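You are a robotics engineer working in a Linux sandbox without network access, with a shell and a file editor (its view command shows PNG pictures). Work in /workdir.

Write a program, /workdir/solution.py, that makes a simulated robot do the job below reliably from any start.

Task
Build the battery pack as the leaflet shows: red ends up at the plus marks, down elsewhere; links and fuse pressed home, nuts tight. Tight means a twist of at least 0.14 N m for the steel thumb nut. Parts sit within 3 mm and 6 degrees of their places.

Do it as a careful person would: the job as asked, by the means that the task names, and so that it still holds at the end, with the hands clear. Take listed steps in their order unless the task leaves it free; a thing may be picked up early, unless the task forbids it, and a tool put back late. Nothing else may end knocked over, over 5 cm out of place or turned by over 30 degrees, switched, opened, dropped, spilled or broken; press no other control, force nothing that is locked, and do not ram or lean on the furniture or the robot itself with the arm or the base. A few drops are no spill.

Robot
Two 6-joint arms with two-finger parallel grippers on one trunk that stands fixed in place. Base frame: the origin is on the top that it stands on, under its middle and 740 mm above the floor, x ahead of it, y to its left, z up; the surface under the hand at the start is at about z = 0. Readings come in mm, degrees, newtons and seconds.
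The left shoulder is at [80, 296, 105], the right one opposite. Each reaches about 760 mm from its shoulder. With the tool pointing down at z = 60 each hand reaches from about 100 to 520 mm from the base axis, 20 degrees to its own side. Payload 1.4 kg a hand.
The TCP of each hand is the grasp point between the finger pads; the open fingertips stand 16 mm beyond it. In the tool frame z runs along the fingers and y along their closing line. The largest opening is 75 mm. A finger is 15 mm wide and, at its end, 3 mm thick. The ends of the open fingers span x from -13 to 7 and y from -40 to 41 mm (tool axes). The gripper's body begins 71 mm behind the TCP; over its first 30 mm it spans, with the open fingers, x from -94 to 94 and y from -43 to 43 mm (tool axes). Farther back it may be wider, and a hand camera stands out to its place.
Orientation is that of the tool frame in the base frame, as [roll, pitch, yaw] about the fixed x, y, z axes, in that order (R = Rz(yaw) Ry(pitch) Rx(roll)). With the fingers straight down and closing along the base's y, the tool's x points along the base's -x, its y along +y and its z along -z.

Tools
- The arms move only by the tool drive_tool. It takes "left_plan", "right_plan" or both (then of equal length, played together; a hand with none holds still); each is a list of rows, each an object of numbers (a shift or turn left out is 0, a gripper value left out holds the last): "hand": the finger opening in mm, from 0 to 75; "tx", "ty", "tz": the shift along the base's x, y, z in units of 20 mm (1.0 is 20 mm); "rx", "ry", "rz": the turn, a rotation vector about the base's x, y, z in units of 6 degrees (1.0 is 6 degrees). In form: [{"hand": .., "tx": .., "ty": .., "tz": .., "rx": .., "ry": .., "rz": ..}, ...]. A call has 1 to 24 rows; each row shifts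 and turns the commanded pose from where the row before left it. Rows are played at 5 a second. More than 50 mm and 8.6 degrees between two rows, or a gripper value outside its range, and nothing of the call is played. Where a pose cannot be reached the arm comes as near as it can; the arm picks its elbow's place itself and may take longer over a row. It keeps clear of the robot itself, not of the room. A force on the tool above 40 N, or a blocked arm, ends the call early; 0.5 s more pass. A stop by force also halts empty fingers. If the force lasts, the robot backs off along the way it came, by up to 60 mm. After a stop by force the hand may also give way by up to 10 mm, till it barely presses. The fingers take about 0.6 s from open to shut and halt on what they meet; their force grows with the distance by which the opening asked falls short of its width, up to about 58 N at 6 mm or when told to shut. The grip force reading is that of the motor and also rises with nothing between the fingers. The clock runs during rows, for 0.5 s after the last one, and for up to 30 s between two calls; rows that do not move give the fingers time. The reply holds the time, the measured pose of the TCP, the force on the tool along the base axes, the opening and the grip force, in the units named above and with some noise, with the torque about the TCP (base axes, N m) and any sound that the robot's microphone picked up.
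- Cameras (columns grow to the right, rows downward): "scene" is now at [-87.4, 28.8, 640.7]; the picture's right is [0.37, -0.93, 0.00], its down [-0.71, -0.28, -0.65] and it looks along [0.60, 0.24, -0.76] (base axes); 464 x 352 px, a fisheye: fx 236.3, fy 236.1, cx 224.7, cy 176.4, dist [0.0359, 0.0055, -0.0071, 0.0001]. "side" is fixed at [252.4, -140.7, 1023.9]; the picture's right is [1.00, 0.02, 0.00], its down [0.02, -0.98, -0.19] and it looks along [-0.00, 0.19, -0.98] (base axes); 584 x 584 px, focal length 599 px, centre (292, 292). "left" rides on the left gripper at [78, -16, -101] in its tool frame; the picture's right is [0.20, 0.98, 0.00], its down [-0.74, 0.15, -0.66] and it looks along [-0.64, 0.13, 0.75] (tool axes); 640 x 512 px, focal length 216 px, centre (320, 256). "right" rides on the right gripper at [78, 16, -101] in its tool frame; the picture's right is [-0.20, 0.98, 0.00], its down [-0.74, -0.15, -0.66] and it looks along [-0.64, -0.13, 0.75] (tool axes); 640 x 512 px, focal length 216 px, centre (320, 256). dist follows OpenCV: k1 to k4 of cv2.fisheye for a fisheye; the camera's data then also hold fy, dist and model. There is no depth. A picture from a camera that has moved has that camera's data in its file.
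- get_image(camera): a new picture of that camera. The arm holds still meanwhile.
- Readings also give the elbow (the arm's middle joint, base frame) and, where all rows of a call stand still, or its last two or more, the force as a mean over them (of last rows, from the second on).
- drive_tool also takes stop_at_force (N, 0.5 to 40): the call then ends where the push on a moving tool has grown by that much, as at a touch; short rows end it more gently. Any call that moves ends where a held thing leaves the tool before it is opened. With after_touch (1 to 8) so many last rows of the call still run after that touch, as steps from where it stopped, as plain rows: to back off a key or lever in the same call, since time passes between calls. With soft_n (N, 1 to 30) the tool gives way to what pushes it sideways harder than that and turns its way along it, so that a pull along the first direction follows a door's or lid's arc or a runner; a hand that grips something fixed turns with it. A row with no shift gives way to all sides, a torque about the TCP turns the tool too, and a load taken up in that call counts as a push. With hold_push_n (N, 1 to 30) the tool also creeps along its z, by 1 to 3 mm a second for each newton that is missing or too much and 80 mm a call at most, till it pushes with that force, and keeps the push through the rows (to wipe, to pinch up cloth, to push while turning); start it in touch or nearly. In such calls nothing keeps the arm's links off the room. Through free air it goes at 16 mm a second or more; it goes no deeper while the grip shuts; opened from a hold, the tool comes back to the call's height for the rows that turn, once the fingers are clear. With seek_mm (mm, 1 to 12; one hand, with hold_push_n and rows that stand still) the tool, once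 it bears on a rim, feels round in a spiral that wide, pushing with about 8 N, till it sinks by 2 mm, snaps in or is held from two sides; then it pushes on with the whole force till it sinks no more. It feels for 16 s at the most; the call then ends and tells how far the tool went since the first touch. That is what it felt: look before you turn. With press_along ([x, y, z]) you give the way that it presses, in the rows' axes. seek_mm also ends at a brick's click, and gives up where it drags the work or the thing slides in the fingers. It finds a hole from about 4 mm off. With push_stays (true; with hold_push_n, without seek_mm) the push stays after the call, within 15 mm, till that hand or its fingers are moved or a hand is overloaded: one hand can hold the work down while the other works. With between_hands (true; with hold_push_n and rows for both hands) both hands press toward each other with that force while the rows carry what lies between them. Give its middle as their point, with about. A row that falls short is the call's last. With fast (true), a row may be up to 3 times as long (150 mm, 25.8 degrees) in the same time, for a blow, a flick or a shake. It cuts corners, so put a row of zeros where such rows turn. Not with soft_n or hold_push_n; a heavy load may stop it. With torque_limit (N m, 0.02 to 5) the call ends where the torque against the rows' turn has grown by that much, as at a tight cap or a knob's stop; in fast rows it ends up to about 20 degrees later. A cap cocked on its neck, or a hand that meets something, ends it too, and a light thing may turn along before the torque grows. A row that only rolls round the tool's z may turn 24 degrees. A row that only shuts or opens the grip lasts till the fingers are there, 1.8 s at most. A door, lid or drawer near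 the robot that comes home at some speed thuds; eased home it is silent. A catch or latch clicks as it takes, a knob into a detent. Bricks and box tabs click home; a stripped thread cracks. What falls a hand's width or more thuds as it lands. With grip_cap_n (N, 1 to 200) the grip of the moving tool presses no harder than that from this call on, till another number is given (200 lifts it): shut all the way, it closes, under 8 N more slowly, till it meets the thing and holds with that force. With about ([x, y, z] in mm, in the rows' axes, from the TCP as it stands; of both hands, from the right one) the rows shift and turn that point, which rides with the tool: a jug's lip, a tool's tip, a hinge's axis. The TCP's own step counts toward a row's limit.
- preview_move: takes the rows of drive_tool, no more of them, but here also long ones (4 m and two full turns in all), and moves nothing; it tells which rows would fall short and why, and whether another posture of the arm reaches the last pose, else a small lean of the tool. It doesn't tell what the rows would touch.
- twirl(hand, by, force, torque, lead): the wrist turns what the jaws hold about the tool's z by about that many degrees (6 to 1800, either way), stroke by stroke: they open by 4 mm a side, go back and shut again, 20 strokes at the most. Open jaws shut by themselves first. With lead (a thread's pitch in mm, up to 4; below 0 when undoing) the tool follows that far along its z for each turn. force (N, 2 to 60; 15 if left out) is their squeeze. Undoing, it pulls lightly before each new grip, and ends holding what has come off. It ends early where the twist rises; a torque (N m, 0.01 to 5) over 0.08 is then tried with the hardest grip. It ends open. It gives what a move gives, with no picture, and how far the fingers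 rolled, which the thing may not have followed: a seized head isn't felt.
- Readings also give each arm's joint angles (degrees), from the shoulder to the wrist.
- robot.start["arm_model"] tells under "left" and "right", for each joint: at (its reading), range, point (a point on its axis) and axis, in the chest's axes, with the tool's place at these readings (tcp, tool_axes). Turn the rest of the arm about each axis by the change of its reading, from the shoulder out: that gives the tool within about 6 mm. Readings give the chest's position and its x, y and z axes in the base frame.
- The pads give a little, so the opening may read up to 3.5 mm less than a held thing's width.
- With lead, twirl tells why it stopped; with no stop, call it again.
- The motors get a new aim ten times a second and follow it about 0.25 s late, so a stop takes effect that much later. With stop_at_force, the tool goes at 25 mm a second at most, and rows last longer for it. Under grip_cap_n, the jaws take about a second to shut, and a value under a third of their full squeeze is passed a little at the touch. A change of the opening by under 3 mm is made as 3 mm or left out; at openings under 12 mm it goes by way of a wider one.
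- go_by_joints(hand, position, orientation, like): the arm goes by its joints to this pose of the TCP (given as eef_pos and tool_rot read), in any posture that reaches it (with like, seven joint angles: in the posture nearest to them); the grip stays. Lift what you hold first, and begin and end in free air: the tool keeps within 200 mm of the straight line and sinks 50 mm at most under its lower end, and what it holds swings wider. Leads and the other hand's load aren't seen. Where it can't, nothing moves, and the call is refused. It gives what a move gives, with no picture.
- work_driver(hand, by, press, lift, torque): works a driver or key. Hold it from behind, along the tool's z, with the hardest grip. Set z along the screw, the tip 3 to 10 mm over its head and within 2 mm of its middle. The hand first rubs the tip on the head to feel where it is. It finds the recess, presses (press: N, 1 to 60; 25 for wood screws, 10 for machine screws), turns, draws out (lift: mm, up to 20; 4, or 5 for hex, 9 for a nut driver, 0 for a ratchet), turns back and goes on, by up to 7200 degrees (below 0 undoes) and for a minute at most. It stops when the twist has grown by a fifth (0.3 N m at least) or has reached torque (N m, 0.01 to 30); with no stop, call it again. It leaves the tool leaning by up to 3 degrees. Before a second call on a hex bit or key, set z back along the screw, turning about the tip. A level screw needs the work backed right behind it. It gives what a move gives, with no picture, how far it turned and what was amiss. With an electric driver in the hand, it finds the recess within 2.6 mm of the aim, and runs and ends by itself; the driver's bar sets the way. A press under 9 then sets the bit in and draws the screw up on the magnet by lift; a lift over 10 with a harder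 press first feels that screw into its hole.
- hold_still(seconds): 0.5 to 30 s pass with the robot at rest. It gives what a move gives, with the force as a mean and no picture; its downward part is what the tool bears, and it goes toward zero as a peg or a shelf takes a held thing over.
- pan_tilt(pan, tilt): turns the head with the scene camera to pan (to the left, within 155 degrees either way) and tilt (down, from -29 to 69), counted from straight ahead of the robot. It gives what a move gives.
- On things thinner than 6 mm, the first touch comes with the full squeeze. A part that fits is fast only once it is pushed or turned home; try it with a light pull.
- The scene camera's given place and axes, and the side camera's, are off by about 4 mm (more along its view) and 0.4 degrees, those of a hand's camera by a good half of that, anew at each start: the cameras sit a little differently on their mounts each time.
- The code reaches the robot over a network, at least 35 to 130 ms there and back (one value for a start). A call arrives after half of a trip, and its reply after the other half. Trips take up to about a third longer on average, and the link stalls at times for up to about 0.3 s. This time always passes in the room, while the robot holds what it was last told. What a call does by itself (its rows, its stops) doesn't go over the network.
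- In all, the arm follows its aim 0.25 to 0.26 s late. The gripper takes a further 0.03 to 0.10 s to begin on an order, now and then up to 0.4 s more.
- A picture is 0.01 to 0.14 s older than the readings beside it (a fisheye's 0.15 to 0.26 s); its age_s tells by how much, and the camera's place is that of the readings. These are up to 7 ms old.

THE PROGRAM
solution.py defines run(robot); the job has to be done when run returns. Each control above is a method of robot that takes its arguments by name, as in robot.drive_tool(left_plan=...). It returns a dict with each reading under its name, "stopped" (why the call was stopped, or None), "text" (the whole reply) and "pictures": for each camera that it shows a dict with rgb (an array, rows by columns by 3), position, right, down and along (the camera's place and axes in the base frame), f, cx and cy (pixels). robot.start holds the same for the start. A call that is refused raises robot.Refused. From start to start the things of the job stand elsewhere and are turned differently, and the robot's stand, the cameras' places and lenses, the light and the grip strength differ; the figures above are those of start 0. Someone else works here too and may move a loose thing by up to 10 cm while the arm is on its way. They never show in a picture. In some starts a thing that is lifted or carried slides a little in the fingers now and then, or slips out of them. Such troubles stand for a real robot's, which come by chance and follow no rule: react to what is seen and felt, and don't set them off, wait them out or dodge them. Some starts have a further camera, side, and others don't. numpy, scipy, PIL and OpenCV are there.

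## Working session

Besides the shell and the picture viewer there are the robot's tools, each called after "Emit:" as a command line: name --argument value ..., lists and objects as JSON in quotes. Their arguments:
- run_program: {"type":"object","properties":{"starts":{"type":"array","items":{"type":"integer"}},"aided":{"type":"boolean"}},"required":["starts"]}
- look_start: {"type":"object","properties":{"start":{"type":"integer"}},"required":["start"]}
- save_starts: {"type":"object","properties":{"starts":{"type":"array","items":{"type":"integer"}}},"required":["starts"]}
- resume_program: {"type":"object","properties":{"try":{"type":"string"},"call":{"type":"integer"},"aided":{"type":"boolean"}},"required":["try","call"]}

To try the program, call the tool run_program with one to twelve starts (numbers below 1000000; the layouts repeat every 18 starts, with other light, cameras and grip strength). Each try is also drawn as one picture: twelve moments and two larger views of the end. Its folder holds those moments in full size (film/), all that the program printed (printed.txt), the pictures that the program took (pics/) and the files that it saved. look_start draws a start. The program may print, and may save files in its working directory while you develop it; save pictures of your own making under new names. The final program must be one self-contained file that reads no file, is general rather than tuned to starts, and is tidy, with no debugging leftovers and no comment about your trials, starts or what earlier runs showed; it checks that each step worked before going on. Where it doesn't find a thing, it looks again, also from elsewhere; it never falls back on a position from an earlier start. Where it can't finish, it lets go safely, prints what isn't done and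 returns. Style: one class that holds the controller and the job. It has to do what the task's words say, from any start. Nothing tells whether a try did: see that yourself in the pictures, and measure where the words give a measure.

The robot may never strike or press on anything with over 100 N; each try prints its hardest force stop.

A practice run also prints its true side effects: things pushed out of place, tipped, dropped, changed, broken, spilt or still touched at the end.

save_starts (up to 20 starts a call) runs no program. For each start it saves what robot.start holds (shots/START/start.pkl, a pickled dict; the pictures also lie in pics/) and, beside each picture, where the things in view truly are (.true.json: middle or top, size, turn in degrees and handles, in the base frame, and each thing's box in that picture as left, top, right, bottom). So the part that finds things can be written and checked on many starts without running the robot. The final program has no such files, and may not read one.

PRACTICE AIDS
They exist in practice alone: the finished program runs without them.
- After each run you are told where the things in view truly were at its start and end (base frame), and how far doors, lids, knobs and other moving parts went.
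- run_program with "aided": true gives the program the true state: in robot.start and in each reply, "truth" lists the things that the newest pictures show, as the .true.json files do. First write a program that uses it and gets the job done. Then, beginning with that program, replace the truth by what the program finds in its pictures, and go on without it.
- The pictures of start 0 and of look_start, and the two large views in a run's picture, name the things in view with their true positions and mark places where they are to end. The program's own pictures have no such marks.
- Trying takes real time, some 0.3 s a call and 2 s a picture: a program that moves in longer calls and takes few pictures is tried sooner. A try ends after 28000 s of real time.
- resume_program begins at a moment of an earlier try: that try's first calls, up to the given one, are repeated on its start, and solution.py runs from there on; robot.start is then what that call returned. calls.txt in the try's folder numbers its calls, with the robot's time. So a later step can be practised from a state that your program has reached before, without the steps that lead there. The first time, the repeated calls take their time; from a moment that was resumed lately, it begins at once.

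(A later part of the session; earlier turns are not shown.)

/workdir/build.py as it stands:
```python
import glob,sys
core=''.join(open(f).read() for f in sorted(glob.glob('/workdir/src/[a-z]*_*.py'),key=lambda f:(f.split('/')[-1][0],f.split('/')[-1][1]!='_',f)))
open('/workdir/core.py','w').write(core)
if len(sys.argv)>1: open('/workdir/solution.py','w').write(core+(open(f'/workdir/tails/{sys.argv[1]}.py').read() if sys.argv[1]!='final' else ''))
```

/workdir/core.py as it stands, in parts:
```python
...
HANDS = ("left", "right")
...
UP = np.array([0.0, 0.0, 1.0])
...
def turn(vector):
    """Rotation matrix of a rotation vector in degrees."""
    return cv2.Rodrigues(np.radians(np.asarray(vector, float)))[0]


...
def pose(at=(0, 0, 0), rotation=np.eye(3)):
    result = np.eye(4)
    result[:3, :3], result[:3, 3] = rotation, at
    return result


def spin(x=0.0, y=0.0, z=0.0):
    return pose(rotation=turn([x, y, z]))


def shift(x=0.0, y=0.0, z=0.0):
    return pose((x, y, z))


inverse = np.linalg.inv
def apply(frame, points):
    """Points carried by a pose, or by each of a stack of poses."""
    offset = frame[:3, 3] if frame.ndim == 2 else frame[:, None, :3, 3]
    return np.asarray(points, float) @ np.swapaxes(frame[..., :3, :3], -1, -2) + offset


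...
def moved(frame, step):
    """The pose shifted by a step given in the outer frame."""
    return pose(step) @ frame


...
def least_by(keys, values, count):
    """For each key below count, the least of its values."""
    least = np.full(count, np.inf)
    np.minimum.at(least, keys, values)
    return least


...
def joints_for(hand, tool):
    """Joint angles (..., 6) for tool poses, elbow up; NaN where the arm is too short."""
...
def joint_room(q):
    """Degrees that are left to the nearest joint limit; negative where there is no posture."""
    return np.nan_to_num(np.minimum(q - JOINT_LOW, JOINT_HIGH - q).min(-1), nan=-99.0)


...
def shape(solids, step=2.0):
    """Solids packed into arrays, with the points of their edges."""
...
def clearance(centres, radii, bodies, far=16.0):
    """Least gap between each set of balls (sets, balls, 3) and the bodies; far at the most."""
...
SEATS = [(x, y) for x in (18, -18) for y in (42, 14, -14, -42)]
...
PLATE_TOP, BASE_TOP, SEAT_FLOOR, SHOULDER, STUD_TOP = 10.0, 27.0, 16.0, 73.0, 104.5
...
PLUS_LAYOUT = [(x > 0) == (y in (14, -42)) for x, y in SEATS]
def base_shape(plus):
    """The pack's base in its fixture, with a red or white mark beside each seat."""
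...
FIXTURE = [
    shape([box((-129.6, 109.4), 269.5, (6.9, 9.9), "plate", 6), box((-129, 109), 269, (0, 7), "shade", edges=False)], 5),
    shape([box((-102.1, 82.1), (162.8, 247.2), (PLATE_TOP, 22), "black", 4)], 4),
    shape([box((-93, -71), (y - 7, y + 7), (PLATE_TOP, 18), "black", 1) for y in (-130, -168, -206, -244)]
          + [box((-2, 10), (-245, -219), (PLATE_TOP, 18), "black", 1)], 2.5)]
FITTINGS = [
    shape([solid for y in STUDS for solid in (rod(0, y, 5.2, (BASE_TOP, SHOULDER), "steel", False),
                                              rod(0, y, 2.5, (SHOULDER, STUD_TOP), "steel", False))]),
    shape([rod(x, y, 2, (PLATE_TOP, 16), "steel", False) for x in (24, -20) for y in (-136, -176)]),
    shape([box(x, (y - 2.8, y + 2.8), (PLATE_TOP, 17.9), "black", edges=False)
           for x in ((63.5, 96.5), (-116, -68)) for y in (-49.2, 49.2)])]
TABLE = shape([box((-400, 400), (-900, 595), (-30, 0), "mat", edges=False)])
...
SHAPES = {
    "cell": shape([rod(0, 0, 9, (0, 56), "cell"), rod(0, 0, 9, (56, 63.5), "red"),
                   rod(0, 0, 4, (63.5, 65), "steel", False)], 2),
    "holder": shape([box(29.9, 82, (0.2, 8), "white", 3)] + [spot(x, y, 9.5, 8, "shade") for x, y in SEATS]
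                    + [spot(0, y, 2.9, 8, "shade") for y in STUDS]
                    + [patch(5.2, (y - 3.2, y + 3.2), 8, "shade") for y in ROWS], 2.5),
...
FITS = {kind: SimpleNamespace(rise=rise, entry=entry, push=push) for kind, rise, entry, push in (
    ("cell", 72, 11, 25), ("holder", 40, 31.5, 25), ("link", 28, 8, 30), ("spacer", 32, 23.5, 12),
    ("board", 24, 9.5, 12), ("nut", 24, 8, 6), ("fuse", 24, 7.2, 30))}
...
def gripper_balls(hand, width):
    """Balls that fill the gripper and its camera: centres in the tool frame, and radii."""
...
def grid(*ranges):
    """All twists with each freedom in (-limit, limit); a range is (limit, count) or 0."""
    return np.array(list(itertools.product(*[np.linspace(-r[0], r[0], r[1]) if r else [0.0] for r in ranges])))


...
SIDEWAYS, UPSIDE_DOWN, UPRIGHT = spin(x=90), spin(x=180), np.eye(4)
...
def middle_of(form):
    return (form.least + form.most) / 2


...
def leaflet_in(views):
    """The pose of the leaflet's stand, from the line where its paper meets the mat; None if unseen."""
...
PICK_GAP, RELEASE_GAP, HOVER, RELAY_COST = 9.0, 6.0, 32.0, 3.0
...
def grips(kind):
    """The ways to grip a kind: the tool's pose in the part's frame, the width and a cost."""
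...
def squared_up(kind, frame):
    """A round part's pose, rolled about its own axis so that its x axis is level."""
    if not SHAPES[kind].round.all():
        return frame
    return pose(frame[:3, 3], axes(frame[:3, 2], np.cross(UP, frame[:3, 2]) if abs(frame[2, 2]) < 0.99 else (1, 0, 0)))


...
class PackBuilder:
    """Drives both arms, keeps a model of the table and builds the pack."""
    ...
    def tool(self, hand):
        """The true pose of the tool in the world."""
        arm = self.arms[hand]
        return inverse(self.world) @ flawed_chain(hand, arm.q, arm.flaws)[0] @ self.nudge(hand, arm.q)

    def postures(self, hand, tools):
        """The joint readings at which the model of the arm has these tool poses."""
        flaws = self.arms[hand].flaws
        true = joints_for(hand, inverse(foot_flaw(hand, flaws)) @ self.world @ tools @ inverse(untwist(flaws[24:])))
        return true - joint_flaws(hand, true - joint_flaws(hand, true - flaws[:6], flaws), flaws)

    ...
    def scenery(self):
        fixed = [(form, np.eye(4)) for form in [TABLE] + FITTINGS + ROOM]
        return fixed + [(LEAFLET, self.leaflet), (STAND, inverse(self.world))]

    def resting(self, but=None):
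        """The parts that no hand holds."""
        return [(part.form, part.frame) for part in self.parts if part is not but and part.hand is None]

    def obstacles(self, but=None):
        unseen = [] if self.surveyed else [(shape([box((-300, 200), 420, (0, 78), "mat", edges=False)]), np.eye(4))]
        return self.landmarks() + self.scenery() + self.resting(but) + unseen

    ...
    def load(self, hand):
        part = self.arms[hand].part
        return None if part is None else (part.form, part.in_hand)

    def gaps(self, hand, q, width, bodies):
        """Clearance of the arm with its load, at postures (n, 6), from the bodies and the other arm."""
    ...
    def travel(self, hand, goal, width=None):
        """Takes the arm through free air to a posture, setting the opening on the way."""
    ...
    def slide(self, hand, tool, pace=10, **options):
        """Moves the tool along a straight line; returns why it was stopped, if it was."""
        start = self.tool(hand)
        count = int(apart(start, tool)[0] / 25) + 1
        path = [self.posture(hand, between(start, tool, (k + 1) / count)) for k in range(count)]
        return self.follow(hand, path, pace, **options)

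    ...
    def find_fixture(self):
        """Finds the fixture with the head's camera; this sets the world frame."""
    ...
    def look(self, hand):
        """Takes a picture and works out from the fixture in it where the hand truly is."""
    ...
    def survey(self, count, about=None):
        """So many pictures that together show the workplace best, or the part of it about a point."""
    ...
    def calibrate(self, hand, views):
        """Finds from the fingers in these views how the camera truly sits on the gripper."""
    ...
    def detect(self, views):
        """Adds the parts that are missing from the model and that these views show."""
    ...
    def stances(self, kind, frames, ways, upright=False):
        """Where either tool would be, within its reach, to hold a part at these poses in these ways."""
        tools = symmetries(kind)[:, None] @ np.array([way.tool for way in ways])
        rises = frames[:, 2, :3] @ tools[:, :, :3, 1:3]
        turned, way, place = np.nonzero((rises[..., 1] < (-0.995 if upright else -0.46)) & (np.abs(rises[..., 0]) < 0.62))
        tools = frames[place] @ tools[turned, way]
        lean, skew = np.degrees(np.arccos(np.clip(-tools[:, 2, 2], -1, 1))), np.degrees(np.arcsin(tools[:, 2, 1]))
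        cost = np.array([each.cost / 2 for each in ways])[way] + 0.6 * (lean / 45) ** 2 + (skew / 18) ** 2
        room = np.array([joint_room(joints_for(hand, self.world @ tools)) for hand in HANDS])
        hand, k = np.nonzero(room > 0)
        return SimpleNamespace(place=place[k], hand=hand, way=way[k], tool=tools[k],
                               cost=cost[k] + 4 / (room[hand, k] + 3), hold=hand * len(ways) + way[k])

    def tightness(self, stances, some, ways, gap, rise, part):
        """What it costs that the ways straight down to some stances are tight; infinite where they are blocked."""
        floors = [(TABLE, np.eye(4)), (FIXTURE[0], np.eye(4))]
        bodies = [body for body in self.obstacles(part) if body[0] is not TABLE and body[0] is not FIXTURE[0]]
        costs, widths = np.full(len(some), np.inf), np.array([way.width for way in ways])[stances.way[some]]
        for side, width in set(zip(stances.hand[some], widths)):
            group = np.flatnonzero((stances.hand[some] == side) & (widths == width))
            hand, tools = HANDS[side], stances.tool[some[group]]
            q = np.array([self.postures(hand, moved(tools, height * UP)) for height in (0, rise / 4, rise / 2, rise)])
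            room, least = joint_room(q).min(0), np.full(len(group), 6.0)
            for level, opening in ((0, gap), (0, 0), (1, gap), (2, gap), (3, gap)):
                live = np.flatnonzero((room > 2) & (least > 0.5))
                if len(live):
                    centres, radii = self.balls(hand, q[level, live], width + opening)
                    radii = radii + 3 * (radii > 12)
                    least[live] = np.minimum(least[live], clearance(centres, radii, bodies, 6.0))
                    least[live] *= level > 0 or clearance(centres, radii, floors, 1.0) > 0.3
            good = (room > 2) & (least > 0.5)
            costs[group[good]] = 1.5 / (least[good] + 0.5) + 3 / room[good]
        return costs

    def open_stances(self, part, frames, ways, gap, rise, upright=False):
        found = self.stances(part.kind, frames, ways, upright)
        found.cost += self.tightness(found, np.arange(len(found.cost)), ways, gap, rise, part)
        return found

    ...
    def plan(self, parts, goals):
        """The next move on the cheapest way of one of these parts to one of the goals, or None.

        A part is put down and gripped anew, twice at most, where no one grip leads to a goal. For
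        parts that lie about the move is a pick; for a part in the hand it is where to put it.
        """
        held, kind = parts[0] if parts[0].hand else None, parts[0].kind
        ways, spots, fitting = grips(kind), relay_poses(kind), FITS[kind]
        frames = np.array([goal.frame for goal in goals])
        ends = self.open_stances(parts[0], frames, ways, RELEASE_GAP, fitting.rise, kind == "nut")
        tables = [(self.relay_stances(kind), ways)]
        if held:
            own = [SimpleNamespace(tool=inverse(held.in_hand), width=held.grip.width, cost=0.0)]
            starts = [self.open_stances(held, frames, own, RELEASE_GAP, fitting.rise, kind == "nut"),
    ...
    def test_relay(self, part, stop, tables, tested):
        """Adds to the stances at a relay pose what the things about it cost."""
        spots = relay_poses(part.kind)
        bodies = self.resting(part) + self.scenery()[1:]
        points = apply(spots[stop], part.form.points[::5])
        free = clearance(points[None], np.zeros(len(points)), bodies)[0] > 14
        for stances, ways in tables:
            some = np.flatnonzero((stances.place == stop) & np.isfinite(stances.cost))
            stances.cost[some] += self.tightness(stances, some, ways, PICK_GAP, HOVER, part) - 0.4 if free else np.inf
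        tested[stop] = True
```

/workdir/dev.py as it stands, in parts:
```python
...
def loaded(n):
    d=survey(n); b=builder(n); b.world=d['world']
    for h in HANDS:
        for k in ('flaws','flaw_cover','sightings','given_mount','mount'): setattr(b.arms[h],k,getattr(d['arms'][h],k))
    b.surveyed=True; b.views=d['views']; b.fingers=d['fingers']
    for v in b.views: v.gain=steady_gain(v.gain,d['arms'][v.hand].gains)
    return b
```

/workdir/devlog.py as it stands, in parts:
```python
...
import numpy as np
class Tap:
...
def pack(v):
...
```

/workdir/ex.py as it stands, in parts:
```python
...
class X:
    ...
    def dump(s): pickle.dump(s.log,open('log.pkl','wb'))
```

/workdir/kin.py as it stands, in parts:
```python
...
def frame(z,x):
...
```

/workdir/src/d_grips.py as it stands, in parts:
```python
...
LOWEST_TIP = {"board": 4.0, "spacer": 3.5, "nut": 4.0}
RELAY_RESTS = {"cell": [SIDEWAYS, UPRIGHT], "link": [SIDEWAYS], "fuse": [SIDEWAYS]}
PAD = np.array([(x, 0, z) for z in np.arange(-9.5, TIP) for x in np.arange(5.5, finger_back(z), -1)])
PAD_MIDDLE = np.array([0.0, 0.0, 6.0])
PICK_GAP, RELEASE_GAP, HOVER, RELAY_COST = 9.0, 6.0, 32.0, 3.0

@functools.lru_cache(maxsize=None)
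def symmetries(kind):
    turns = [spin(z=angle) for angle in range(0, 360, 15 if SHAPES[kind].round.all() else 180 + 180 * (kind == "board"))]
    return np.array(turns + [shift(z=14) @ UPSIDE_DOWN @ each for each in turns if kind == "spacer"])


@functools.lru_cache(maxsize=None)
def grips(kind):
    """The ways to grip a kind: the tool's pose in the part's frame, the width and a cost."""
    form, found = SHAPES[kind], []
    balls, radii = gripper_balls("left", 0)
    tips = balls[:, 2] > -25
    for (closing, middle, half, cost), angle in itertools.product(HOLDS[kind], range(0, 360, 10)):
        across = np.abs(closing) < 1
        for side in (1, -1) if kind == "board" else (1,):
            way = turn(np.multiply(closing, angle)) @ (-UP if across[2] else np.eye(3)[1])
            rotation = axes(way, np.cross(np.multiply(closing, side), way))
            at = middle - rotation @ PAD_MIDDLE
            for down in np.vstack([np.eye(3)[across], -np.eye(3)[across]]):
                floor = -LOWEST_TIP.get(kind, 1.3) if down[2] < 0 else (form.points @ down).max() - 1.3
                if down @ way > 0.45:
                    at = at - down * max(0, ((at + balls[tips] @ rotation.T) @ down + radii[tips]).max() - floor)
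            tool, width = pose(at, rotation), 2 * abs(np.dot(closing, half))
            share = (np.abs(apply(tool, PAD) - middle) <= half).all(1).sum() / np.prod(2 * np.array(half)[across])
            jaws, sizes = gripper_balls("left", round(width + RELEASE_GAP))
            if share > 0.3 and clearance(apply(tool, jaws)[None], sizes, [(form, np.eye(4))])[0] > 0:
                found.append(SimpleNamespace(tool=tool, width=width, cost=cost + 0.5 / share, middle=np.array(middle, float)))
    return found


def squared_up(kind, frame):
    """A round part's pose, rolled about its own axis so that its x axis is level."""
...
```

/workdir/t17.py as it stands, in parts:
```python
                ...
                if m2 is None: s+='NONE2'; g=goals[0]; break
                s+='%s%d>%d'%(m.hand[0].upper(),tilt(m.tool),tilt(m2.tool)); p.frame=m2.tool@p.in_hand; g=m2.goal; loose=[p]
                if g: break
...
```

```bash
cd /workdir && cat > t20.py <<'E'
from dev import *
tilt=lambda T: np.round(np.degrees(np.arccos(np.clip(-T[...,2,2],-1,1)))*np.sign(-T[...,2,0]+1e-3)).astype(int)
b=loaded(1); b.parts,b.leaflet=pickle.load(open('v/parts1.pkl','rb'))
ways=grips('cell')
for k,w in enumerate(ways): print(k,w.middle[2],int(round(np.degrees(np.arctan2(w.tool[0,2],-w.tool[2,2])))),w.tool[:3,3].round(),'%.2f'%w.cost,end=' | ')
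print()
cells=[p for p in b.parts if p.kind=='cell']
for p in cells:
    e=b.open_stances(p,squared_up('cell',p.frame)[None],ways,PICK_GAP,HOVER); ok=np.isfinite(e.cost)
    print(p.frame[:3,3],sorted(set(zip(e.hand[ok].tolist(),e.way[ok].tolist(),tilt(e.tool[ok]).tolist()))))
p=cells[0]
for x,y in ((18,42),(-18,14)):
    e=b.open_stances(p,(shift(x,y,81)@UPSIDE_DOWN)[None],ways,RELEASE_GAP,72); ok=np.isfinite(e.cost)
    print(len(ok),ok.sum(),sorted(set(zip(e.hand[ok].tolist(),e.way[ok].tolist(),tilt(e.tool[ok]).tolist()))))
E
python t20.py
```

```text
0 10.0 0 [ 0.  0. 17.] 0.53 | 1 10.0 -10 [ 1.  0. 18.] 0.53 | 2 10.0 -20 [ 2.  0. 17.] 0.54 | 3 10.0 -30 [ 6.  0. 17.] 0.60 | 4 10.0 -40 [ 7.  0. 16.] 0.65 | 5 10.0 -50 [ 8.  0. 17.] 0.70 | 6 10.0 -60 [ 9.  0. 23.] 1.10 | 7 10.0 -70 [ 9.  0. 12.] 0.70 | 8 10.0 -80 [ 9.  0. 11.] 0.65 | 9 10.0 -90 [ 8.  0. 10.] 0.60 | 10 10.0 -100 [9. 0. 9.] 0.59 | 11 10.0 -110 [8. 0. 8.] 0.56 | 12 10.0 -120 [8. 0. 7.] 0.53 | 13 10.0 -130 [7. 0. 6.] 0.52 | 14 10.0 -140 [8. 0. 5.] 0.52 | 15 10.0 -150 [14.  0.  5.] 1.58 | 16 10.0 -160 [2. 0. 4.] 0.50 | 17 10.0 -170 [1. 0. 4.] 0.50 | 18 10.0 -180 [0. 0. 4.] 0.48 | 19 10.0 170 [-1.  0.  4.] 0.50 | 20 10.0 160 [-2.  0.  4.] 0.50 | 21 10.0 150 [-6.  0.  5.] 0.59 | 22 10.0 140 [-7.  0.  5.] 0.66 | 23 10.0 130 [-8.  0.  6.] 0.69 | 24 10.0 120 [-9.  0.  7.] 0.70 | 25 10.0 110 [-9.  0.  8.] 0.70 | 26 10.0 100 [-9.  0.  9.] 0.65 | 27 10.0 90 [-8.  0. 10.] 0.60 | 28 10.0 80 [-9.  0. 11.] 0.59 | 29 10.0 70 [-8.  0. 12.] 0.56 | 30 10.0 60 [-8.  0. 15.] 0.59 | 31 10.0 50 [-7.  0. 16.] 0.58 | 32 10.0 40 [-8.  0. 17.] 0.59 | 33 10.0 20 [-2.  0. 18.] 0.55 | 34 10.0 10 [-1.  0. 18.] 0.54 | 35 32.0 0 [ 0.  0. 38.] 0.68 | 36 32.0 -10 [ 1.  0. 38.] 0.70 | 37 32.0 -20 [ 2.  0. 38.] 0.70 | 38 32.0 -30 [ 6.  0. 37.]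 0.79 | 39 32.0 -40 [ 7.  0. 37.] 0.86 | 40 32.0 -50 [ 8.  0. 36.] 0.89 | 41 32.0 -60 [ 9.  0. 35.] 0.90 | 42 32.0 -70 [ 9.  0. 34.] 0.90 | 43 32.0 -80 [ 9.  0. 33.] 0.85 | 44 32.0 -90 [ 8.  0. 32.] 0.80 | 45 32.0 -100 [ 9.  0. 31.] 0.79 | 46 32.0 -110 [ 8.  0. 30.] 0.76 | 47 32.0 -120 [ 8.  0. 29.] 0.73 | 48 32.0 -130 [ 7.  0. 28.] 0.72 | 49 32.0 -140 [ 8.  0. 27.] 0.72 | 50 32.0 -150 [14.  0. 27.] 1.78 | 51 32.0 -160 [ 2.  0. 26.] 0.70 | 52 32.0 -170 [ 1.  0. 26.] 0.70 | 53 32.0 -180 [ 0.  0. 26.] 0.68 | 54 32.0 170 [-1.  0. 26.] 0.70 | 55 32.0 160 [-2.  0. 26.] 0.70 | 56 32.0 150 [-6.  0. 27.] 0.79 | 57 32.0 140 [-7.  0. 27.] 0.86 | 58 32.0 130 [-8.  0. 28.] 0.89 | 59 32.0 120 [-9.  0. 29.] 0.90 | 60 32.0 110 [-9.  0. 30.] 0.90 | 61 32.0 100 [-9.  0. 31.] 0.85 | 62 32.0 90 [-8.  0. 32.] 0.80 | 63 32.0 80 [-9.  0. 33.] 0.79 | 64 32.0 70 [-8.  0. 34.] 0.76 | 65 32.0 60 [-8.  0. 35.] 0.73 | 66 32.0 50 [-7.  0. 36.] 0.72 | 67 32.0 40 [-8.  0. 37.] 0.72 | 68 32.0 30 [-14.   0.  37.] 1.78 | 69 32.0 20 [-2.  0. 38.] 0.70 | 70 32.0 10 [-1.  0. 38.] 0.70 | 71 53.0 0 [ 0.  0. 59.] 0.48 | 72 53.0 -10 [ 1.  0. 59.] 0.50 | 73 53.0 -20 [ 2.  0. 59.] 0.50 | 74 53.0 -30 [ 6.  0. 58.] 0.59 | 75 53.0 -40 [ 7.  0. 58.] 0.66 | 76 53.0 -50 [ 8.  0. 57.] 0.69 | 77 53.0 -60 [ 9.  0. 56.] 0.70 | 78 53.0 -70 [ 9.  0. 55.] 0.70 | 79 53.0 -80 [ 9.  0. 54.] 0.65 | 80 53.0 -90 [ 8.  0. 53.] 0.60 | 81 53.0 -100 [ 9.  0. 52.] 0.59 | 82 53.0 -110 [ 8.  0. 51.] 0.56 | 83 53.0 -120 [ 8.  0. 49.] 0.57 | 84 53.0 -130 [ 7.  0. 47.] 0.55 | 85 53.0 -140 [ 8.  0. 46.] 0.58 | 86 53.0 -160 [ 2.  0. 45.] 0.53 | 87 53.0 -170 [ 1.  0. 46.] 0.53 | 88 53.0 -180 [ 0.  0. 46.] 0.50 | 89 53.0 170 [-1.  0. 46.] 0.52 | 90 53.0 160 [-2.  0. 46.] 0.52 | 91 53.0 150 [-6.  0. 47.] 0.59 | 92 53.0 140 [-7.  0. 48.] 0.65 | 93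 53.0 130 [-8.  0. 46.] 0.70 | 94 53.0 120 [-9.  0. 41.] 1.06 | 95 53.0 110 [-9.  0. 51.] 0.70 | 96 53.0 100 [-9.  0. 52.] 0.65 | 97 53.0 90 [-8.  0. 53.] 0.60 | 98 53.0 80 [-9.  0. 54.] 0.59 | 99 53.0 70 [-8.  0. 55.] 0.56 | 100 53.0 60 [-8.  0. 56.] 0.53 | 101 53.0 50 [-7.  0. 57.] 0.52 | 102 53.0 40 [-8.  0. 58.] 0.52 | 103 53.0 30 [-14.   0.  58.] 1.58 | 104 53.0 20 [-2.  0. 59.] 0.50 | 105 53.0 10 [-1.  0. 59.] 0.50 | 
[ 13.  226.8  10.3] [(0, 35, 0), (0, 36, -10), (0, 37, -20), (0, 38, -30), (0, 39, -40), (0, 40, -50), (0, 66, 50), (0, 67, 40), (0, 68, 30), (0, 69, 20), (0, 70, 10), (0, 71, 0), (0, 72, -10), (0, 73, -20), (0, 74, -30), (0, 75, -40), (0, 76, -50), (0, 77, -60), (0, 100, 60), (0, 101, 50), (0, 102, 40), (0, 103, 30), (0, 104, 20), (0, 105, 10), (1, 39, -40), (1, 66, 50), (1, 67, 40), (1, 68, 30), (1, 76, -50), (1, 100, 60), (1, 101, 50), (1, 102, 40), (1, 103, 30)]
[ 87.1 141.   10.1] [(0, 0, 0), (0, 1, -10), (0, 31, 50), (0, 32, 40), (0, 33, 20), (0, 34, 10), (0, 35, 0), (0, 36, -10), (0, 66, 50), (0, 67, 40), (0, 68, 30), (0, 69, 20), (0, 70, 10), (0, 71, 0), (0, 72, -10), (0, 100, 60), (0, 101, 50), (0, 102, 40), (0, 103, 30), (0, 104, 20), (0, 105, 10), (1, 33, 20), (1, 101, 50), (1, 102, 40), (1, 103, 30)]
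[-60.  153.1  10.3] [(0, 35, 0), (0, 36, -10), (0, 37, -20), (0, 38, -30), (0, 39, -40), (0, 40, -50), (0, 66, 50), (0, 67, 40), (0, 68, 30), (0, 69, 20), (0, 70, 10), (0, 71, 0), (0, 72, -10), (0, 73, -20), (0, 74, -30), (0, 75, -40), (0, 76, -50), (0, 77, -60), (0, 100, 60), (0, 101, 50), (0, 102, 40), (0, 103, 30), (0, 104, 20), (0, 105, 10), (1, 35, 0), (1, 36, -10), (1, 37, -20), (1, 38, -30), (1, 39, -40), (1, 66, 50), (1, 67, 40), (1, 68, 30), (1, 69, 20), (1, 70, 10), (1, 72, -10), (1, 73, -20), (1, 74, -30), (1, 75, -40), (1, 100, 60), (1, 101, 50), (1, 102, 40), (1, 103, 30), (1, 104, 20)]
[ 69.  104.9  10.3] [(0, 0, 0), (0, 1, -10), (0, 2, -20), (0, 33, 20), (0, 34, 10), (0, 35, 0), (0, 36, -10), (0, 37, -20), (0, 67, 40), (0, 68, 30), (0, 69, 20), (0, 70, 10), (0, 71, 0), (0, 72, -10), (0, 73, -20), (0, 101, 50), (0, 102, 40), (0, 103, 30), (0, 104, 20), (0, 105, 10), (1, 1, -10), (1, 31, 50), (1, 32, 40), (1, 33, 20), (1, 36, -10), (1, 37, -20), (1, 38, -30), (1, 66, 50), (1, 67, 40), (1, 68, 30), (1, 69, 20), (1, 73, -20), (1, 74, -30), (1, 100, 60), (1, 101, 50), (1, 102, 40), (1, 103, 30), (1, 104, 20)]
[120.9 235.    0.2] [(0, 1, -10), (0, 33, 20), (0, 35, 0), (0, 36, -10), (0, 38, -30), (0, 39, -40), (0, 40, -50), (0, 66, 50), (0, 67, 40), (0, 68, 30), (0, 71, 0), (0, 72, -10), (0, 73, -20), (0, 75, -40), (0, 76, -50), (0, 77, -60), (0, 100, 60), (0, 101, 50), (0, 102, 40), (0, 103, 30), (1, 100, 60), (1, 101, 50)]
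[126.  122.    0.1] [(0, 35, 0), (0, 36, -10), (0, 37, -20), (0, 67, 40), (0, 68, 30), (0, 69, 20), (0, 70, 10), (0, 71, 0), (0, 72, -10), (0, 73, -20), (0, 101, 50), (0, 102, 40), (0, 103, 30), (0, 104, 20), (0, 105, 10), (1, 67, 40), (1, 68, 30), (1, 101, 50), (1, 102, 40), (1, 103, 30)]
[-50.8 287.    0.2] [(0, 0, 0), (0, 1, -10), (0, 2, -20), (0, 3, -30), (0, 32, 40), (0, 33, 20), (0, 34, 10), (0, 35, 0), (0, 36, -10), (0, 37, -20), (0, 38, -30), (0, 39, -40), (0, 40, -50), (0, 66, 50), (0, 67, 40), (0, 68, 30), (0, 69, 20), (0, 70, 10), (0, 71, 0), (0, 72, -10), (0, 73, -20), (0, 74, -30), (0, 75, -40), (0, 76, -50), (0, 77, -60), (0, 100, 60), (0, 101, 50), (0, 102, 40), (0, 103, 30), (0, 104, 20), (0, 105, 10), (1, 39, -40), (1, 66, 50), (1, 67, 40), (1, 100, 60), (1, 101, 50), (1, 102, 40)]
[-21.  136.2  10.3] [(0, 0, 0), (0, 32, 40), (0, 33, 20), (0, 34, 10), (0, 35, 0), (0, 36, -10), (0, 37, -20), (0, 38, -30), (0, 39, -40), (0, 66, 50), (0, 67, 40), (0, 68, 30), (0, 69, 20), (0, 70, 10), (0, 71, 0), (0, 72, -10), (0, 73, -20), (0, 74, -30), (0, 75, -40), (0, 76, -50), (0, 100, 60), (0, 101, 50), (0, 102, 40), (0, 103, 30), (0, 104, 20), (0, 105, 10), (1, 33, 20), (1, 34, 10), (1, 66, 50), (1, 67, 40), (1, 68, 30), (1, 69, 20), (1, 70, 10), (1, 101, 50), (1, 102, 40), (1, 103, 30), (1, 104, 20)]
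836 151 [(0, 12, 60), (0, 13, 50), (0, 14, 40), (0, 15, 30), (0, 16, 20), (0, 17, 10), (0, 18, 0), (0, 19, -10), (0, 20, -20), (0, 21, -30), (0, 22, -40), (0, 23, -50), (0, 48, 50), (0, 49, 40), (0, 50, 30), (0, 51, 20), (0, 52, 10), (0, 53, 0), (0, 54, -10), (0, 55, -20), (0, 56, -30), (0, 57, -40), (1, 12, 60), (1, 13, 50), (1, 14, 40), (1, 15, 30), (1, 16, 20), (1, 19, -10), (1, 20, -20), (1, 21, -30), (1, 22, -40), (1, 23, -50), (1, 48, 50), (1, 49, 40), (1, 50, 30), (1, 51, 20), (1, 54, -10), (1, 55, -20), (1, 56, -30), (1, 57, -40)]
892 301 [(0, 12, 60), (0, 13, 50), (0, 14, 40), (0, 15, 30), (0, 16, 20), (0, 17, 10), (0, 18, 0), (0, 19, -10), (0, 20, -20), (0, 21, -30), (0, 22, -40), (0, 23, -50), (0, 47, 60), (0, 48, 50), (0, 49, 40), (0, 50, 30), (0, 51, 20), (0, 52, 10), (0, 53, 0), (0, 54, -10), (0, 55, -20), (0, 56, -30), (0, 57, -40), (1, 12, 60), (1, 13, 50), (1, 14, 40), (1, 15, 30), (1, 16, 20), (1, 17, 10), (1, 19, -10), (1, 20, -20), (1, 21, -30), (1, 22, -40), (1, 23, -50), (1, 47, 60), (1, 48, 50), (1, 49, 40), (1, 50, 30), (1, 51, 20), (1, 52, 10), (1, 53, 0), (1, 54, -10), (1, 55, -20), (1, 56, -30), (1, 57, -40)]
```

```bash
cd /workdir && python - <<'E'
import re
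s=open('src/d_grips.py').read()
s=s.replace('''RELAY_RESTS = {"cell": [SIDEWAYS, UPRIGHT], "link": [SIDEWAYS], "fuse": [SIDEWAYS]}
''','''# How a kind may be put down, and by how many degrees it may still lean when it is let go.
RELAY_RESTS = {"cell": [(SIDEWAYS, 0), (UPRIGHT, 0)], "link": [(SIDEWAYS, 20)], "fuse": [(SIDEWAYS, 0)],
               "nut": [(UPRIGHT, 20), (SIDEWAYS, 20)], "spacer": [(UPRIGHT, 20)]}
''')
i=s.index('@functools.lru_cache(maxsize=None)\ndef relay_poses')
s=s[:i]+'''@functools.lru_cache(maxsize=None)
def relay_poses(kind):
    """Poses in which a part may be put down in order to grip it anew, with the floor under each.

    A part that is let go leaning falls into the pose that "falls" names.
    """
    form, plate, frames, floors, falls = SHAPES[kind], FIXTURE[0], [], [], []
    fixed = [(other, np.eye(4)) for other in [base_shape(PLUS_LAYOUT)] + FIXTURE[1:] + FITTINGS]
    spots = grid((165, 12), (330, 23), 0) - (75, 0, 0)
    for rest, lean in RELAY_RESTS.get(kind, [(UPRIGHT, 0)]):
        for heading in range(0, 360, 20):
            flat, leaning = (spin(z=heading) @ spin(x=angle) @ rest @ pose(-middle_of(form)) for angle in (0, lean))
            flat, leaning = (moved(frame, (0, 0, -apply(frame, form.points)[:, 2].min())) for frame in (flat, leaning))
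            if heading == 0 or not (form.round.all() and rest is UPRIGHT):
                points = spots[:, None] + apply(flat, form.points[::len(form.points) // 40])
                off = (np.abs(points - middle_of(plate)) - (plate.most - plate.least) / 2)[..., :2].max(2)
                lifts = np.where(off.max(1) < -10, PLATE_TOP, 0)[:, None] * UP
                free = clearance(points + lifts[:, None], np.zeros(points.shape[1]), fixed) > 12
                places = (spots + lifts)[free & ((off.max(1) < -10) | (off.min(1) > 14))]
                indices = list(range(len(frames), len(frames) + len(places)))
                frames, floors, falls = frames + [moved(flat, at) for at in places], floors + [*places[:, 2]], falls + indices
            if lean:
                frames, floors, falls = frames + [moved(leaning, at) for at in places], floors + [*places[:, 2]], falls + indices
    return SimpleNamespace(frames=np.array(frames), floors=np.array(floors), falls=np.array(falls))


def lowest_point(tools):
    """How far down the body of the gripper reaches at these tool poses."""
    balls, radii = gripper_balls("left", 30)
    return (tools[:, 2, :3] @ balls[radii > 8].T - radii[radii > 8]).min(1) + tools[:, 2, 3]
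'''
open('src/d_grips.py','w').write(s)
E
cat > src/e3_plan.py <<'E'

    # ------------------------------------------------------------ planning how to take and place a part

    def stances(self, kind, frames, ways, floors=None, upright=False):
        """Where either tool would be, within its reach, to hold a part at these poses in these ways.

        With floors, the heights on which the part lies, the fingers close level and the hand stays above them.
        """
        tools = symmetries(kind)[:, None] @ np.array([way.tool for way in ways])
        rises = (frames[:, 2, :3] @ tools[:, :, :3, 1:3].transpose(0, 1, 2, 3))
        steep, level = rises[..., 1] < (-0.995 if upright else -0.46), np.abs(rises[..., 0]) < (0.62 if floors is None else 0.12)
        turned, way, place = np.nonzero(steep & level)
        tools = frames[place] @ tools[turned, way]
        lean, skew = np.degrees(np.arccos(np.clip(-tools[:, 2, 2], -1, 1))), np.degrees(np.arcsin(tools[:, 2, 1]))
        cost = np.array([each.cost / 2 for each in ways])[way] + 0.6 * (lean / 45) ** 2 + (skew / 18) ** 2
        room = np.array([joint_room(joints_for(hand, self.world @ tools)) for hand in HANDS])
        hand, k = np.nonzero((room > 0) & (lowest_point(tools) > (0 if floors is None else floors[place]) + 2))
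        return SimpleNamespace(place=place[k], hand=hand, way=way[k], tool=tools[k],
                               cost=cost[k] + 4 / (room[hand, k] + 3), hold=hand * len(ways) + way[k])

    def tightness(self, stances, some, ways, gap, rise, part):
        """What it costs that the ways straight down to some stances are tight; infinite where they are blocked."""
        floors = [(TABLE, np.eye(4)), (FIXTURE[0], np.eye(4))]
        bodies = [body for body in self.obstacles(part) if body[0] is not TABLE and body[0] is not FIXTURE[0]]
        costs, widths = np.full(len(some), np.inf), np.array([way.width for way in ways])[stances.way[some]]
        for side, width in set(zip(stances.hand[some], widths)):
            group = np.flatnonzero((stances.hand[some] == side) & (widths == width))
            hand, tools = HANDS[side], stances.tool[some[group]]
            q = np.array([self.postures(hand, moved(tools, height * UP)) for height in (0, rise / 4, rise / 2, rise)])
            room, least = joint_room(q).min(0), np.full(len(group), 6.0)
            for level, opening in ((0, gap), (0, 0), (1, gap), (2, gap), (3, gap)):
                live = np.flatnonzero((room > 2) & (least > 0.5))
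                if len(live):
                    centres, radii = self.balls(hand, q[level, live], width + opening)
                    radii = radii + 3 * (radii > 12)
                    least[live] = np.minimum(least[live], clearance(centres, radii, bodies, 6.0))
                    least[live] *= level > 0 or clearance(centres, radii, floors, 1.0) > 0.3
            good = (room > 2) & (least > 0.5)
            costs[group[good]] = 1.5 / (least[good] + 0.5) + 3 / room[good]
        return costs

    def open_stances(self, part, frames, ways, gap, rise, upright=False):
        found = self.stances(part.kind, frames, ways, upright=upright)
        found.cost += self.tightness(found, np.arange(len(found.cost)), ways, gap, rise, part)
        return found

    def relay_stances(self, kind):
        if kind not in self.relays:
            self.relays[kind] = self.stances(kind, relay_poses(kind).frames, grips(kind), relay_poses(kind).floors)
        return SimpleNamespace(**{**vars(self.relays[kind]), "cost": self.relays[kind].cost.copy()})

    def plan(self, parts, goals):
        """The next move on the cheapest way of one of these parts to one of the goals, or None.

        A part is put down and gripped anew, twice at most, where no one grip leads to a goal. For
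        parts that lie about the move is a pick; for a part in the hand it is where to put it.
        """
        held, kind = parts[0] if parts[0].hand else None, parts[0].kind
        ways, spots, fitting = grips(kind), relay_poses(kind), FITS[kind]
        frames = np.array([goal.frame for goal in goals])
        ends = self.open_stances(parts[0], frames, ways, RELEASE_GAP, fitting.rise, kind == "nut")
        tables = [(self.relay_stances(kind), ways)]
        if held:
            own = [SimpleNamespace(tool=inverse(held.in_hand), width=held.grip.width, cost=0.0)]
            starts = [self.open_stances(held, frames, own, RELEASE_GAP, fitting.rise, kind == "nut"),
                      self.stances(kind, spots.frames, own, spots.floors)]
            tables.append((starts[1], own))
            for start in starts:
                start.cost[start.hand != HANDS.index(held.hand)] = np.inf
        else:
            starts = [self.open_stances(part, squared_up(kind, part.frame)[None], ways, PICK_GAP, HOVER) for part in parts]
            for part, start in zip(parts, starts):
                start.cost += 1.5 * part.setbacks + part.setbacks * self.random.random(len(start.cost))
        relays, tested = tables[0][0], np.zeros(len(spots.falls), bool)
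        tolls = RELAY_COST + (spots.falls != np.arange(len(tested)))
        for _ in range(200):
            # onward[n] is the cost from each hold to a goal by n relays; leaving[n] that from each relay pose.
            onward, leaving = [least_by(ends.hold, ends.cost, 2 * len(ways))], []
            for _ in range(2):
                leaving.append(least_by(relays.place, relays.cost + onward[-1][relays.hold], len(tested))[spots.falls] + tolls)
                onward.append(least_by(relays.hold, relays.cost + leaving[-1][relays.place], 2 * len(ways)))
            if held:
                totals = [starts[0].cost[None], starts[1].cost + np.array(leaving)[:, starts[1].place]]
            else:
                totals = [start.cost + np.array(onward)[:, start.hold] for start in starts]
            best = int(np.argmin([total.min(initial=np.inf) for total in totals]))
            if not np.isfinite(totals[best].min(initial=np.inf)):
                return None
            left, k = np.unravel_index(totals[best].argmin(), totals[best].shape)
            start, stops = starts[best], []
            hold, first = start.hold[k], start.place[k] if held and best else None
            for n in reversed(range(left + (first is not None))):
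                stop = first if first is not None and not stops else relays.place[
                    np.argmin(np.where(relays.hold == hold, relays.cost + leaving[n][relays.place], np.inf))]
                stops += [stop, spots.falls[stop]]
                hold = relays.hold[np.argmin(np.where(relays.place == stops[-1], relays.cost + onward[n][relays.hold], np.inf))]
            if tested[stops].all():
                return SimpleNamespace(part=held or parts[best], hand=HANDS[start.hand[k]], tool=start.tool[k],
                                       grip=None if held else ways[start.way[k]], cost=totals[best].min(),
                                       goal=goals[start.place[k]] if held and not best else None,
                                       rest=spots.frames[stops[1]] if stops else None)
            self.test_relay(held or parts[best], next(stop for stop in stops if not tested[stop]), tables, tested)
        return None

    def test_relay(self, part, stop, tables, tested):
        """Adds to the stances at a relay pose what the things about it cost."""
        bodies = self.resting(part) + self.scenery()[1:]
        points = apply(relay_poses(part.kind).frames[stop], part.form.points[::5])
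        free = clearance(points[None], np.zeros(len(points)), bodies)[0] > 14
        for stances, ways in tables:
            some = np.flatnonzero((stances.place == stop) & np.isfinite(stances.cost))
            stances.cost[some] += self.tightness(stances, some, ways, PICK_GAP, HOVER, part) - 0.4 if free else np.inf
        tested[stop] = True
E
sed -i 's/p.frame=m2.tool@p.in_hand; g=m2.goal/p.frame=m2.rest if m2.goal is None else m2.goal.frame; g=m2.goal/' t17.py
python build.py; export OMP_NUM_THREADS=1; (timeout 550 python t17.py 1 4 > /tmp/a.txt 2>&1 & timeout 550 python t17.py 2 6 > /tmp/b.txt 2>&1; wait); cat /tmp/a.txt /tmp/b.txt
```

```text
1 |ce L20>20 L20>20 L10>10 L20>20 |ce NONE NONE NONE NONE |ho L10>10 |li R-25>60 R0>0R-30>60 R17>10L-30>60 R-18>-10L-30>60 |sp R10>10 R20>20 |bo L20>20 |nu R0>0 R10>10L0>0 |fu R0>0R-30>60 25s max 2.4
4 |ce R20>20 L20>20 L20>20 L20>20 |ce L0>0L40>-50 L-10>-10L-30>60 NONE2 NONE |ho R10>10 |li R-31>60 R-27>60 R0>0L-30>60 R40>-30R-30>60 |sp R14>20 L20>20 |bo R20>20 |nu R0>0 NONE |fu R0>0R-40>50 15s max 1.6
2 |ce R20>20 L20>20 L20>20 R20>20 |ce L60>-30L40>-50 R60>-30R-30>60 L60>-30L-30>60 NONE |ho R10>10 |li R50>-40 R0>0L-30>60 R0>0L-30>60 R0>0R-30>60 |sp L20>20 R10>10 |bo R10>10 |nu R0>0 R20>20L40>-30L0>0 |fu R31>0R-30>60 24s max 2.4
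6 |ce R20>20 L20>20 L20>20 R20>20 |ce L0>0L40>-50 L0>0R-30>60 R30>30R-30>60 NONE |ho R10>10 |li R0>0L-30>60 R0>0L-30>60 R0>0R-30>60 R20>20L-40>50 |sp R10>10 R20>20 |bo NONE |nu R0>0 L20>20L0>0 |fu R-3>0R-40>50 23s max 3.0
```

```bash
cd /workdir && sed -i 's/floors\[place\]) + 2))/floors[place]) + 4))/' src/e3_plan.py && python build.py && cat > t20.py <<'E'
from dev import *
import sys
tilt=lambda T: np.round(np.degrees(np.arccos(np.clip(-T[...,2,2],-1,1)))*np.sign(-T[...,2,0]+1e-3)).astype(int)
head=lambda T: np.round(np.degrees(np.arctan2(T[...,1,2],T[...,0,2]))).astype(int)
for n in map(int,sys.argv[1:]):
  b=loaded(n); b.parts,b.leaflet=pickle.load(open(f'v/parts{n}.pkl','rb'))
  ways=grips('cell')
  cells=[p for p in b.parts if p.kind=='cell']
  for p,(x,y),red in zip(cells,SEATS,PLUS_LAYOUT): p.frame=shift(x,y,16) if red else shift(x,y,81)@UPSIDE_DOWN
  for p,(x,y),red in zip(cells,SEATS,PLUS_LAYOUT):
    if red: continue
    e=b.open_stances(p,p.frame[None],ways,RELEASE_GAP,72); ok=np.isfinite(e.cost)&(np.abs(tilt(e.tool))>=50)
    print(n,x,y,ok.sum(),[('LR'[h],int(w),int(t),int(hd),round(float(c),1)) for c,h,w,t,hd in sorted(zip(e.cost[ok],e.hand[ok],e.way[ok],tilt(e.tool[ok]),head(e.tool[ok])))[:7]])
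E
python t20.py 1 2 4 5 8;  python t17.py 1
```

```text
1 18 42 5 [('L', 23, -50, -120, 1.7), ('R', 13, 50, 90, 1.8), ('L', 13, 50, -60, 2.0), ('L', 13, 50, -120, 2.3), ('L', 12, 60, -120, 2.5)]
1 18 -14 3 [('L', 13, 50, -90, 1.8), ('R', 13, 50, 0, 2.0), ('L', 13, 50, 0, 2.0)]
1 -18 14 7 [('R', 13, 50, 90, 1.8), ('R', 13, 50, 0, 2.0), ('L', 13, 50, 0, 2.0), ('R', 23, -50, 0, 2.3), ('L', 23, -50, 0, 2.3), ('R', 12, 60, 0, 2.4), ('L', 12, 60, 0, 2.4)]
1 -18 -42 26 [('R', 13, 50, 45, 1.6), ('R', 13, 50, 30, 1.8), ('L', 13, 50, -90, 1.8), ('R', 48, 50, 30, 1.9), ('R', 13, 50, 15, 1.9), ('L', 23, -50, 15, 1.9), ('R', 13, 50, 0, 2.0)]
2 18 42 5 [('L', 23, -50, -120, 1.6), ('R', 13, 50, 90, 1.8), ('L', 13, 50, -60, 1.9), ('L', 13, 50, -120, 2.2), ('L', 12, 60, -120, 2.3)]
2 18 -14 3 [('L', 13, 50, -90, 1.8), ('R', 13, 50, 0, 2.0), ('L', 13, 50, 0, 2.0)]
2 -18 14 7 [('R', 13, 50, 90, 1.8), ('R', 13, 50, 0, 2.0), ('L', 13, 50, 0, 2.0), ('L', 23, -50, 0, 2.2), ('R', 12, 60, 0, 2.4), ('L', 12, 60, 0, 2.4), ('R', 23, -50, 0, 3.1)]
2 -18 -42 18 [('R', 13, 50, 45, 1.6), ('L', 13, 50, -90, 1.8), ('R', 13, 50, 30, 1.8), ('R', 13, 50, 15, 2.0), ('R', 13, 50, 0, 2.0), ('R', 48, 50, 30, 2.0), ('L', 13, 50, 0, 2.0)]
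4 18 42 3 [('R', 13, 50, 90, 1.8), ('L', 13, 50, -60, 1.9), ('L', 23, -50, -120, 2.2)]
4 18 -14 3 [('L', 13, 50, -90, 1.8), ('R', 13, 50, 0, 2.0), ('L', 13, 50, 0, 2.0)]
4 -18 14 5 [('R', 13, 50, 90, 1.8), ('R', 13, 50, 0, 2.0), ('L', 13, 50, 0, 2.0), ('R', 12, 60, 0, 2.3), ('L', 12, 60, 0, 2.3)]
4 -18 -42 25 [('R', 13, 50, 45, 1.5), ('R', 13, 50, 30, 1.7), ('L', 13, 50, -90, 1.8), ('L', 23, -50, 15, 1.8), ('R', 48, 50, 30, 1.8), ('R', 13, 50, 15, 1.9), ('R', 13, 50, 0, 2.0)]
5 18 42 2 [('R', 13, 50, 90, 1.8), ('L', 13, 50, -60, 2.0)]
5 18 -14 3 [('L', 13, 50, -90, 1.8), ('L', 13, 50, 0, 2.0), ('R', 13, 50, 0, 2.0)]
5 -18 14 6 [('R', 13, 50, 90, 1.8), ('L', 13, 50, 0, 2.0), ('R', 13, 50, 0, 2.0), ('R', 23, -50, 0, 2.2), ('L', 12, 60, 0, 2.4), ('R', 12, 60, 0, 2.4)]
5 -18 -42 28 [('R', 13, 50, 45, 1.5), ('R', 13, 50, 30, 1.7), ('R', 48, 50, 30, 1.8), ('L', 23, -50, 15, 1.8), ('L', 13, 50, -90, 1.8), ('R', 12, 60, 45, 1.9), ('R', 13, 50, 15, 1.9)]
8 18 42 2 [('R', 13, 50, 90, 1.8), ('L', 13, 50, -60, 1.9)]
8 18 -14 3 [('L', 13, 50, -90, 1.9), ('L', 13, 50, 0, 2.0), ('R', 13, 50, 0, 2.0)]
8 -18 14 6 [('R', 13, 50, 90, 1.8), ('L', 13, 50, 0, 2.0), ('R', 13, 50, 0, 2.1), ('R', 12, 60, 0, 2.4), ('R', 23, -50, 0, 2.4), ('L', 12, 60, 0, 2.4)]
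8 -18 -42 29 [('R', 13, 50, 45, 1.4), ('R', 13, 50, 30, 1.7), ('R', 48, 50, 30, 1.8), ('R', 12, 60, 45, 1.8), ('L', 13, 50, 30, 1.8), ('L', 13, 50, -90, 1.8), ('L', 23, -50, 30, 1.9)]
1 |ce L20>20 L20>20 L10>10 L20>20 |ce NONE NONE NONE NONE |ho L10>10 |li R-25>60 R0>0R-30>60 R17>10L-30>60 R-18>-10L-30>60 |sp R10>10 R20>20 |bo L20>20 |nu R0>0 R10>10L0>0 |fu R0>0R-30>60 24s max 2.4
```

```bash
cd /workdir && cat > tails/tilt.py <<'E'

import sys; sys.path.insert(0,'/workdir')
from devlog import *
@logged
def run(robot):
    b=PackBuilder(robot); b.find_fixture()
    views=b.survey(20)
    for h in HANDS: b.calibrate(h,views)
    b.leaflet=leaflet_in(views); b.surveyed=True; b.detect(views)
    rng=np.random.default_rng(0); h='left'; a=b.arms[h]; out=[]
    for tilt,width in ((0,27),(-40,27),(-50,27),(-60,27),(-50,57),(50,27),(60,27),(70,27)):
        T=np.array([pose(at,turn((0,0,hd))@turn((0,180,0))@turn((0,tilt,0))) for at,hd in zip(rng.uniform((-260,-100,0),(100,450,0),(3000,3)),rng.uniform(-180,180,3000))])
        c,r=gripper_balls(h,width); low=(apply(T[0],c)[:,2]-r).min(); T[:,2,3]=-low+14
        q=b.postures(h,T); q2=b.postures(h,moved(T,(0,0,-45))); ok=np.flatnonzero((joint_room(q)>6)&(joint_room(q2)>6))[:300]
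        bodies=[x for x in b.obstacles() if x[0] is not TABLE]
        g=np.minimum(b.gaps(h,q[ok],width,bodies),b.gaps(h,q2[ok]*.7+q[ok]*.3,width,bodies)); ok=ok[g>8]
        if not len(ok): print(tilt,'none'); continue
        k=ok[np.argmin(np.linalg.norm(T[ok,:2,3]-(-100,100),axis=1))]
        b.travel(h,q[k],width); v=b.look(h); t0=b.tool(h)
        st=b.slide(h,moved(t0,(0,0,-42)),pace=3,stop_at_force=7); v2=b.look(h); t=b.tool(h)
        print(tilt,width,v.sure,v2.sure,'tcp',t[:3,3],'z axis',t[:3,2],'x',t[:3,0],'tip',apply(t,(0,0,16))[2],'model low %.1f'%(apply(t,c)[:,2]-r).min(),st,b.reply[h+'_ft_force'],b.reply[h+'_torque'])
        out.append((tilt,width,t,pack(v2))); b.slide(h,moved(t,(0,0,40)))
    pickle.dump(out,open('tilt.pkl','wb'))
E
python build.py tilt
```

```text
(no output)
```

Emit:
run_program --starts '[5]'

```text
start 5: the program ran to its end; ended at 167 s after 91 calls; force stops 0; side effects: none; picture: runs/012_start5/film.png
truly, at the start (base frame, mm): light blue lithium cell middle [238.0, 202.0, 43.0], turned 165.0 degrees; light blue lithium cell middle [185.0, 241.0, 43.0], turned -123.0 degrees; light blue lithium cell middle [151.0, 290.0, 33.0], turned 13.0 degrees; light blue lithium cell middle [374.0, 376.0, 33.0], turned -177.0 degrees; light blue lithium cell middle [283.0, 201.0, 43.0], turned -141.0 degrees; light blue lithium cell middle [429.0, 291.0, 33.0], turned -80.0 degrees; light blue lithium cell middle [359.0, 203.0, 43.0], turned -174.0 degrees; light blue lithium cell middle [416.0, 211.0, 33.0], turned 120.0 degrees; white cell holder middle [203.0, 90.0, 22.0], turned -90.0 degrees; black spacer middle [380.0, -38.0, 17.0], turned 179.0 degrees; black spacer middle [380.0, -121.0, 17.0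], turned 62.0 degrees; protection board middle [375.0, 90.0, 25.0], turned -90.0 degrees; orange link middle [352.0, -252.0, 7.0], turned -10.0 degrees; orange link middle [68.0, -86.0, 7.0], turned -114.0 degrees; orange link middle [185.0, -73.0, 17.0], turned -69.0 degrees; orange link middle [246.0, -200.0, 9.0], turned -105.0 degrees
truly, at the end (base frame, mm): light blue lithium cell middle [238.0, 202.0, 43.0], turned 165.0 degrees; light blue lithium cell middle [185.0, 241.0, 43.0], turned -123.0 degrees; light blue lithium cell middle [151.0, 290.0, 33.0], turned 13.0 degrees; light blue lithium cell middle [374.0, 376.0, 33.0], turned -177.0 degrees; light blue lithium cell middle [283.0, 201.0, 43.0], turned -141.0 degrees; light blue lithium cell middle [429.0, 291.0, 33.0], turned -80.0 degrees; light blue lithium cell middle [359.0, 203.0, 43.0], turned -174.0 degrees; light blue lithium cell middle [416.0, 211.0, 33.0], turned 120.0 degrees; white cell holder middle [203.0, 90.0, 22.0], turned -90.0 degrees; black spacer middle [380.0, -38.0, 17.0], turned 179.0 degrees; black spacer middle [380.0, -121.0, 17.0], turned 62.0 degrees; protection board middle [375.0, 90.0, 25.0], turned -90.0 degrees; orange link middle [352.0, -252.0, 7.0], turned -10.0 degrees; orange link middle [68.0, -86.0, 7.0], turned -114.0 degrees; orange link middle [185.0, -73.0, 17.0], turned -69.0 degrees; orange link middle [246.0, -200.0, 9.0], turned -105.0 degrees
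calls 91 pics 37 sim 166 cpu 29 wait 135
```

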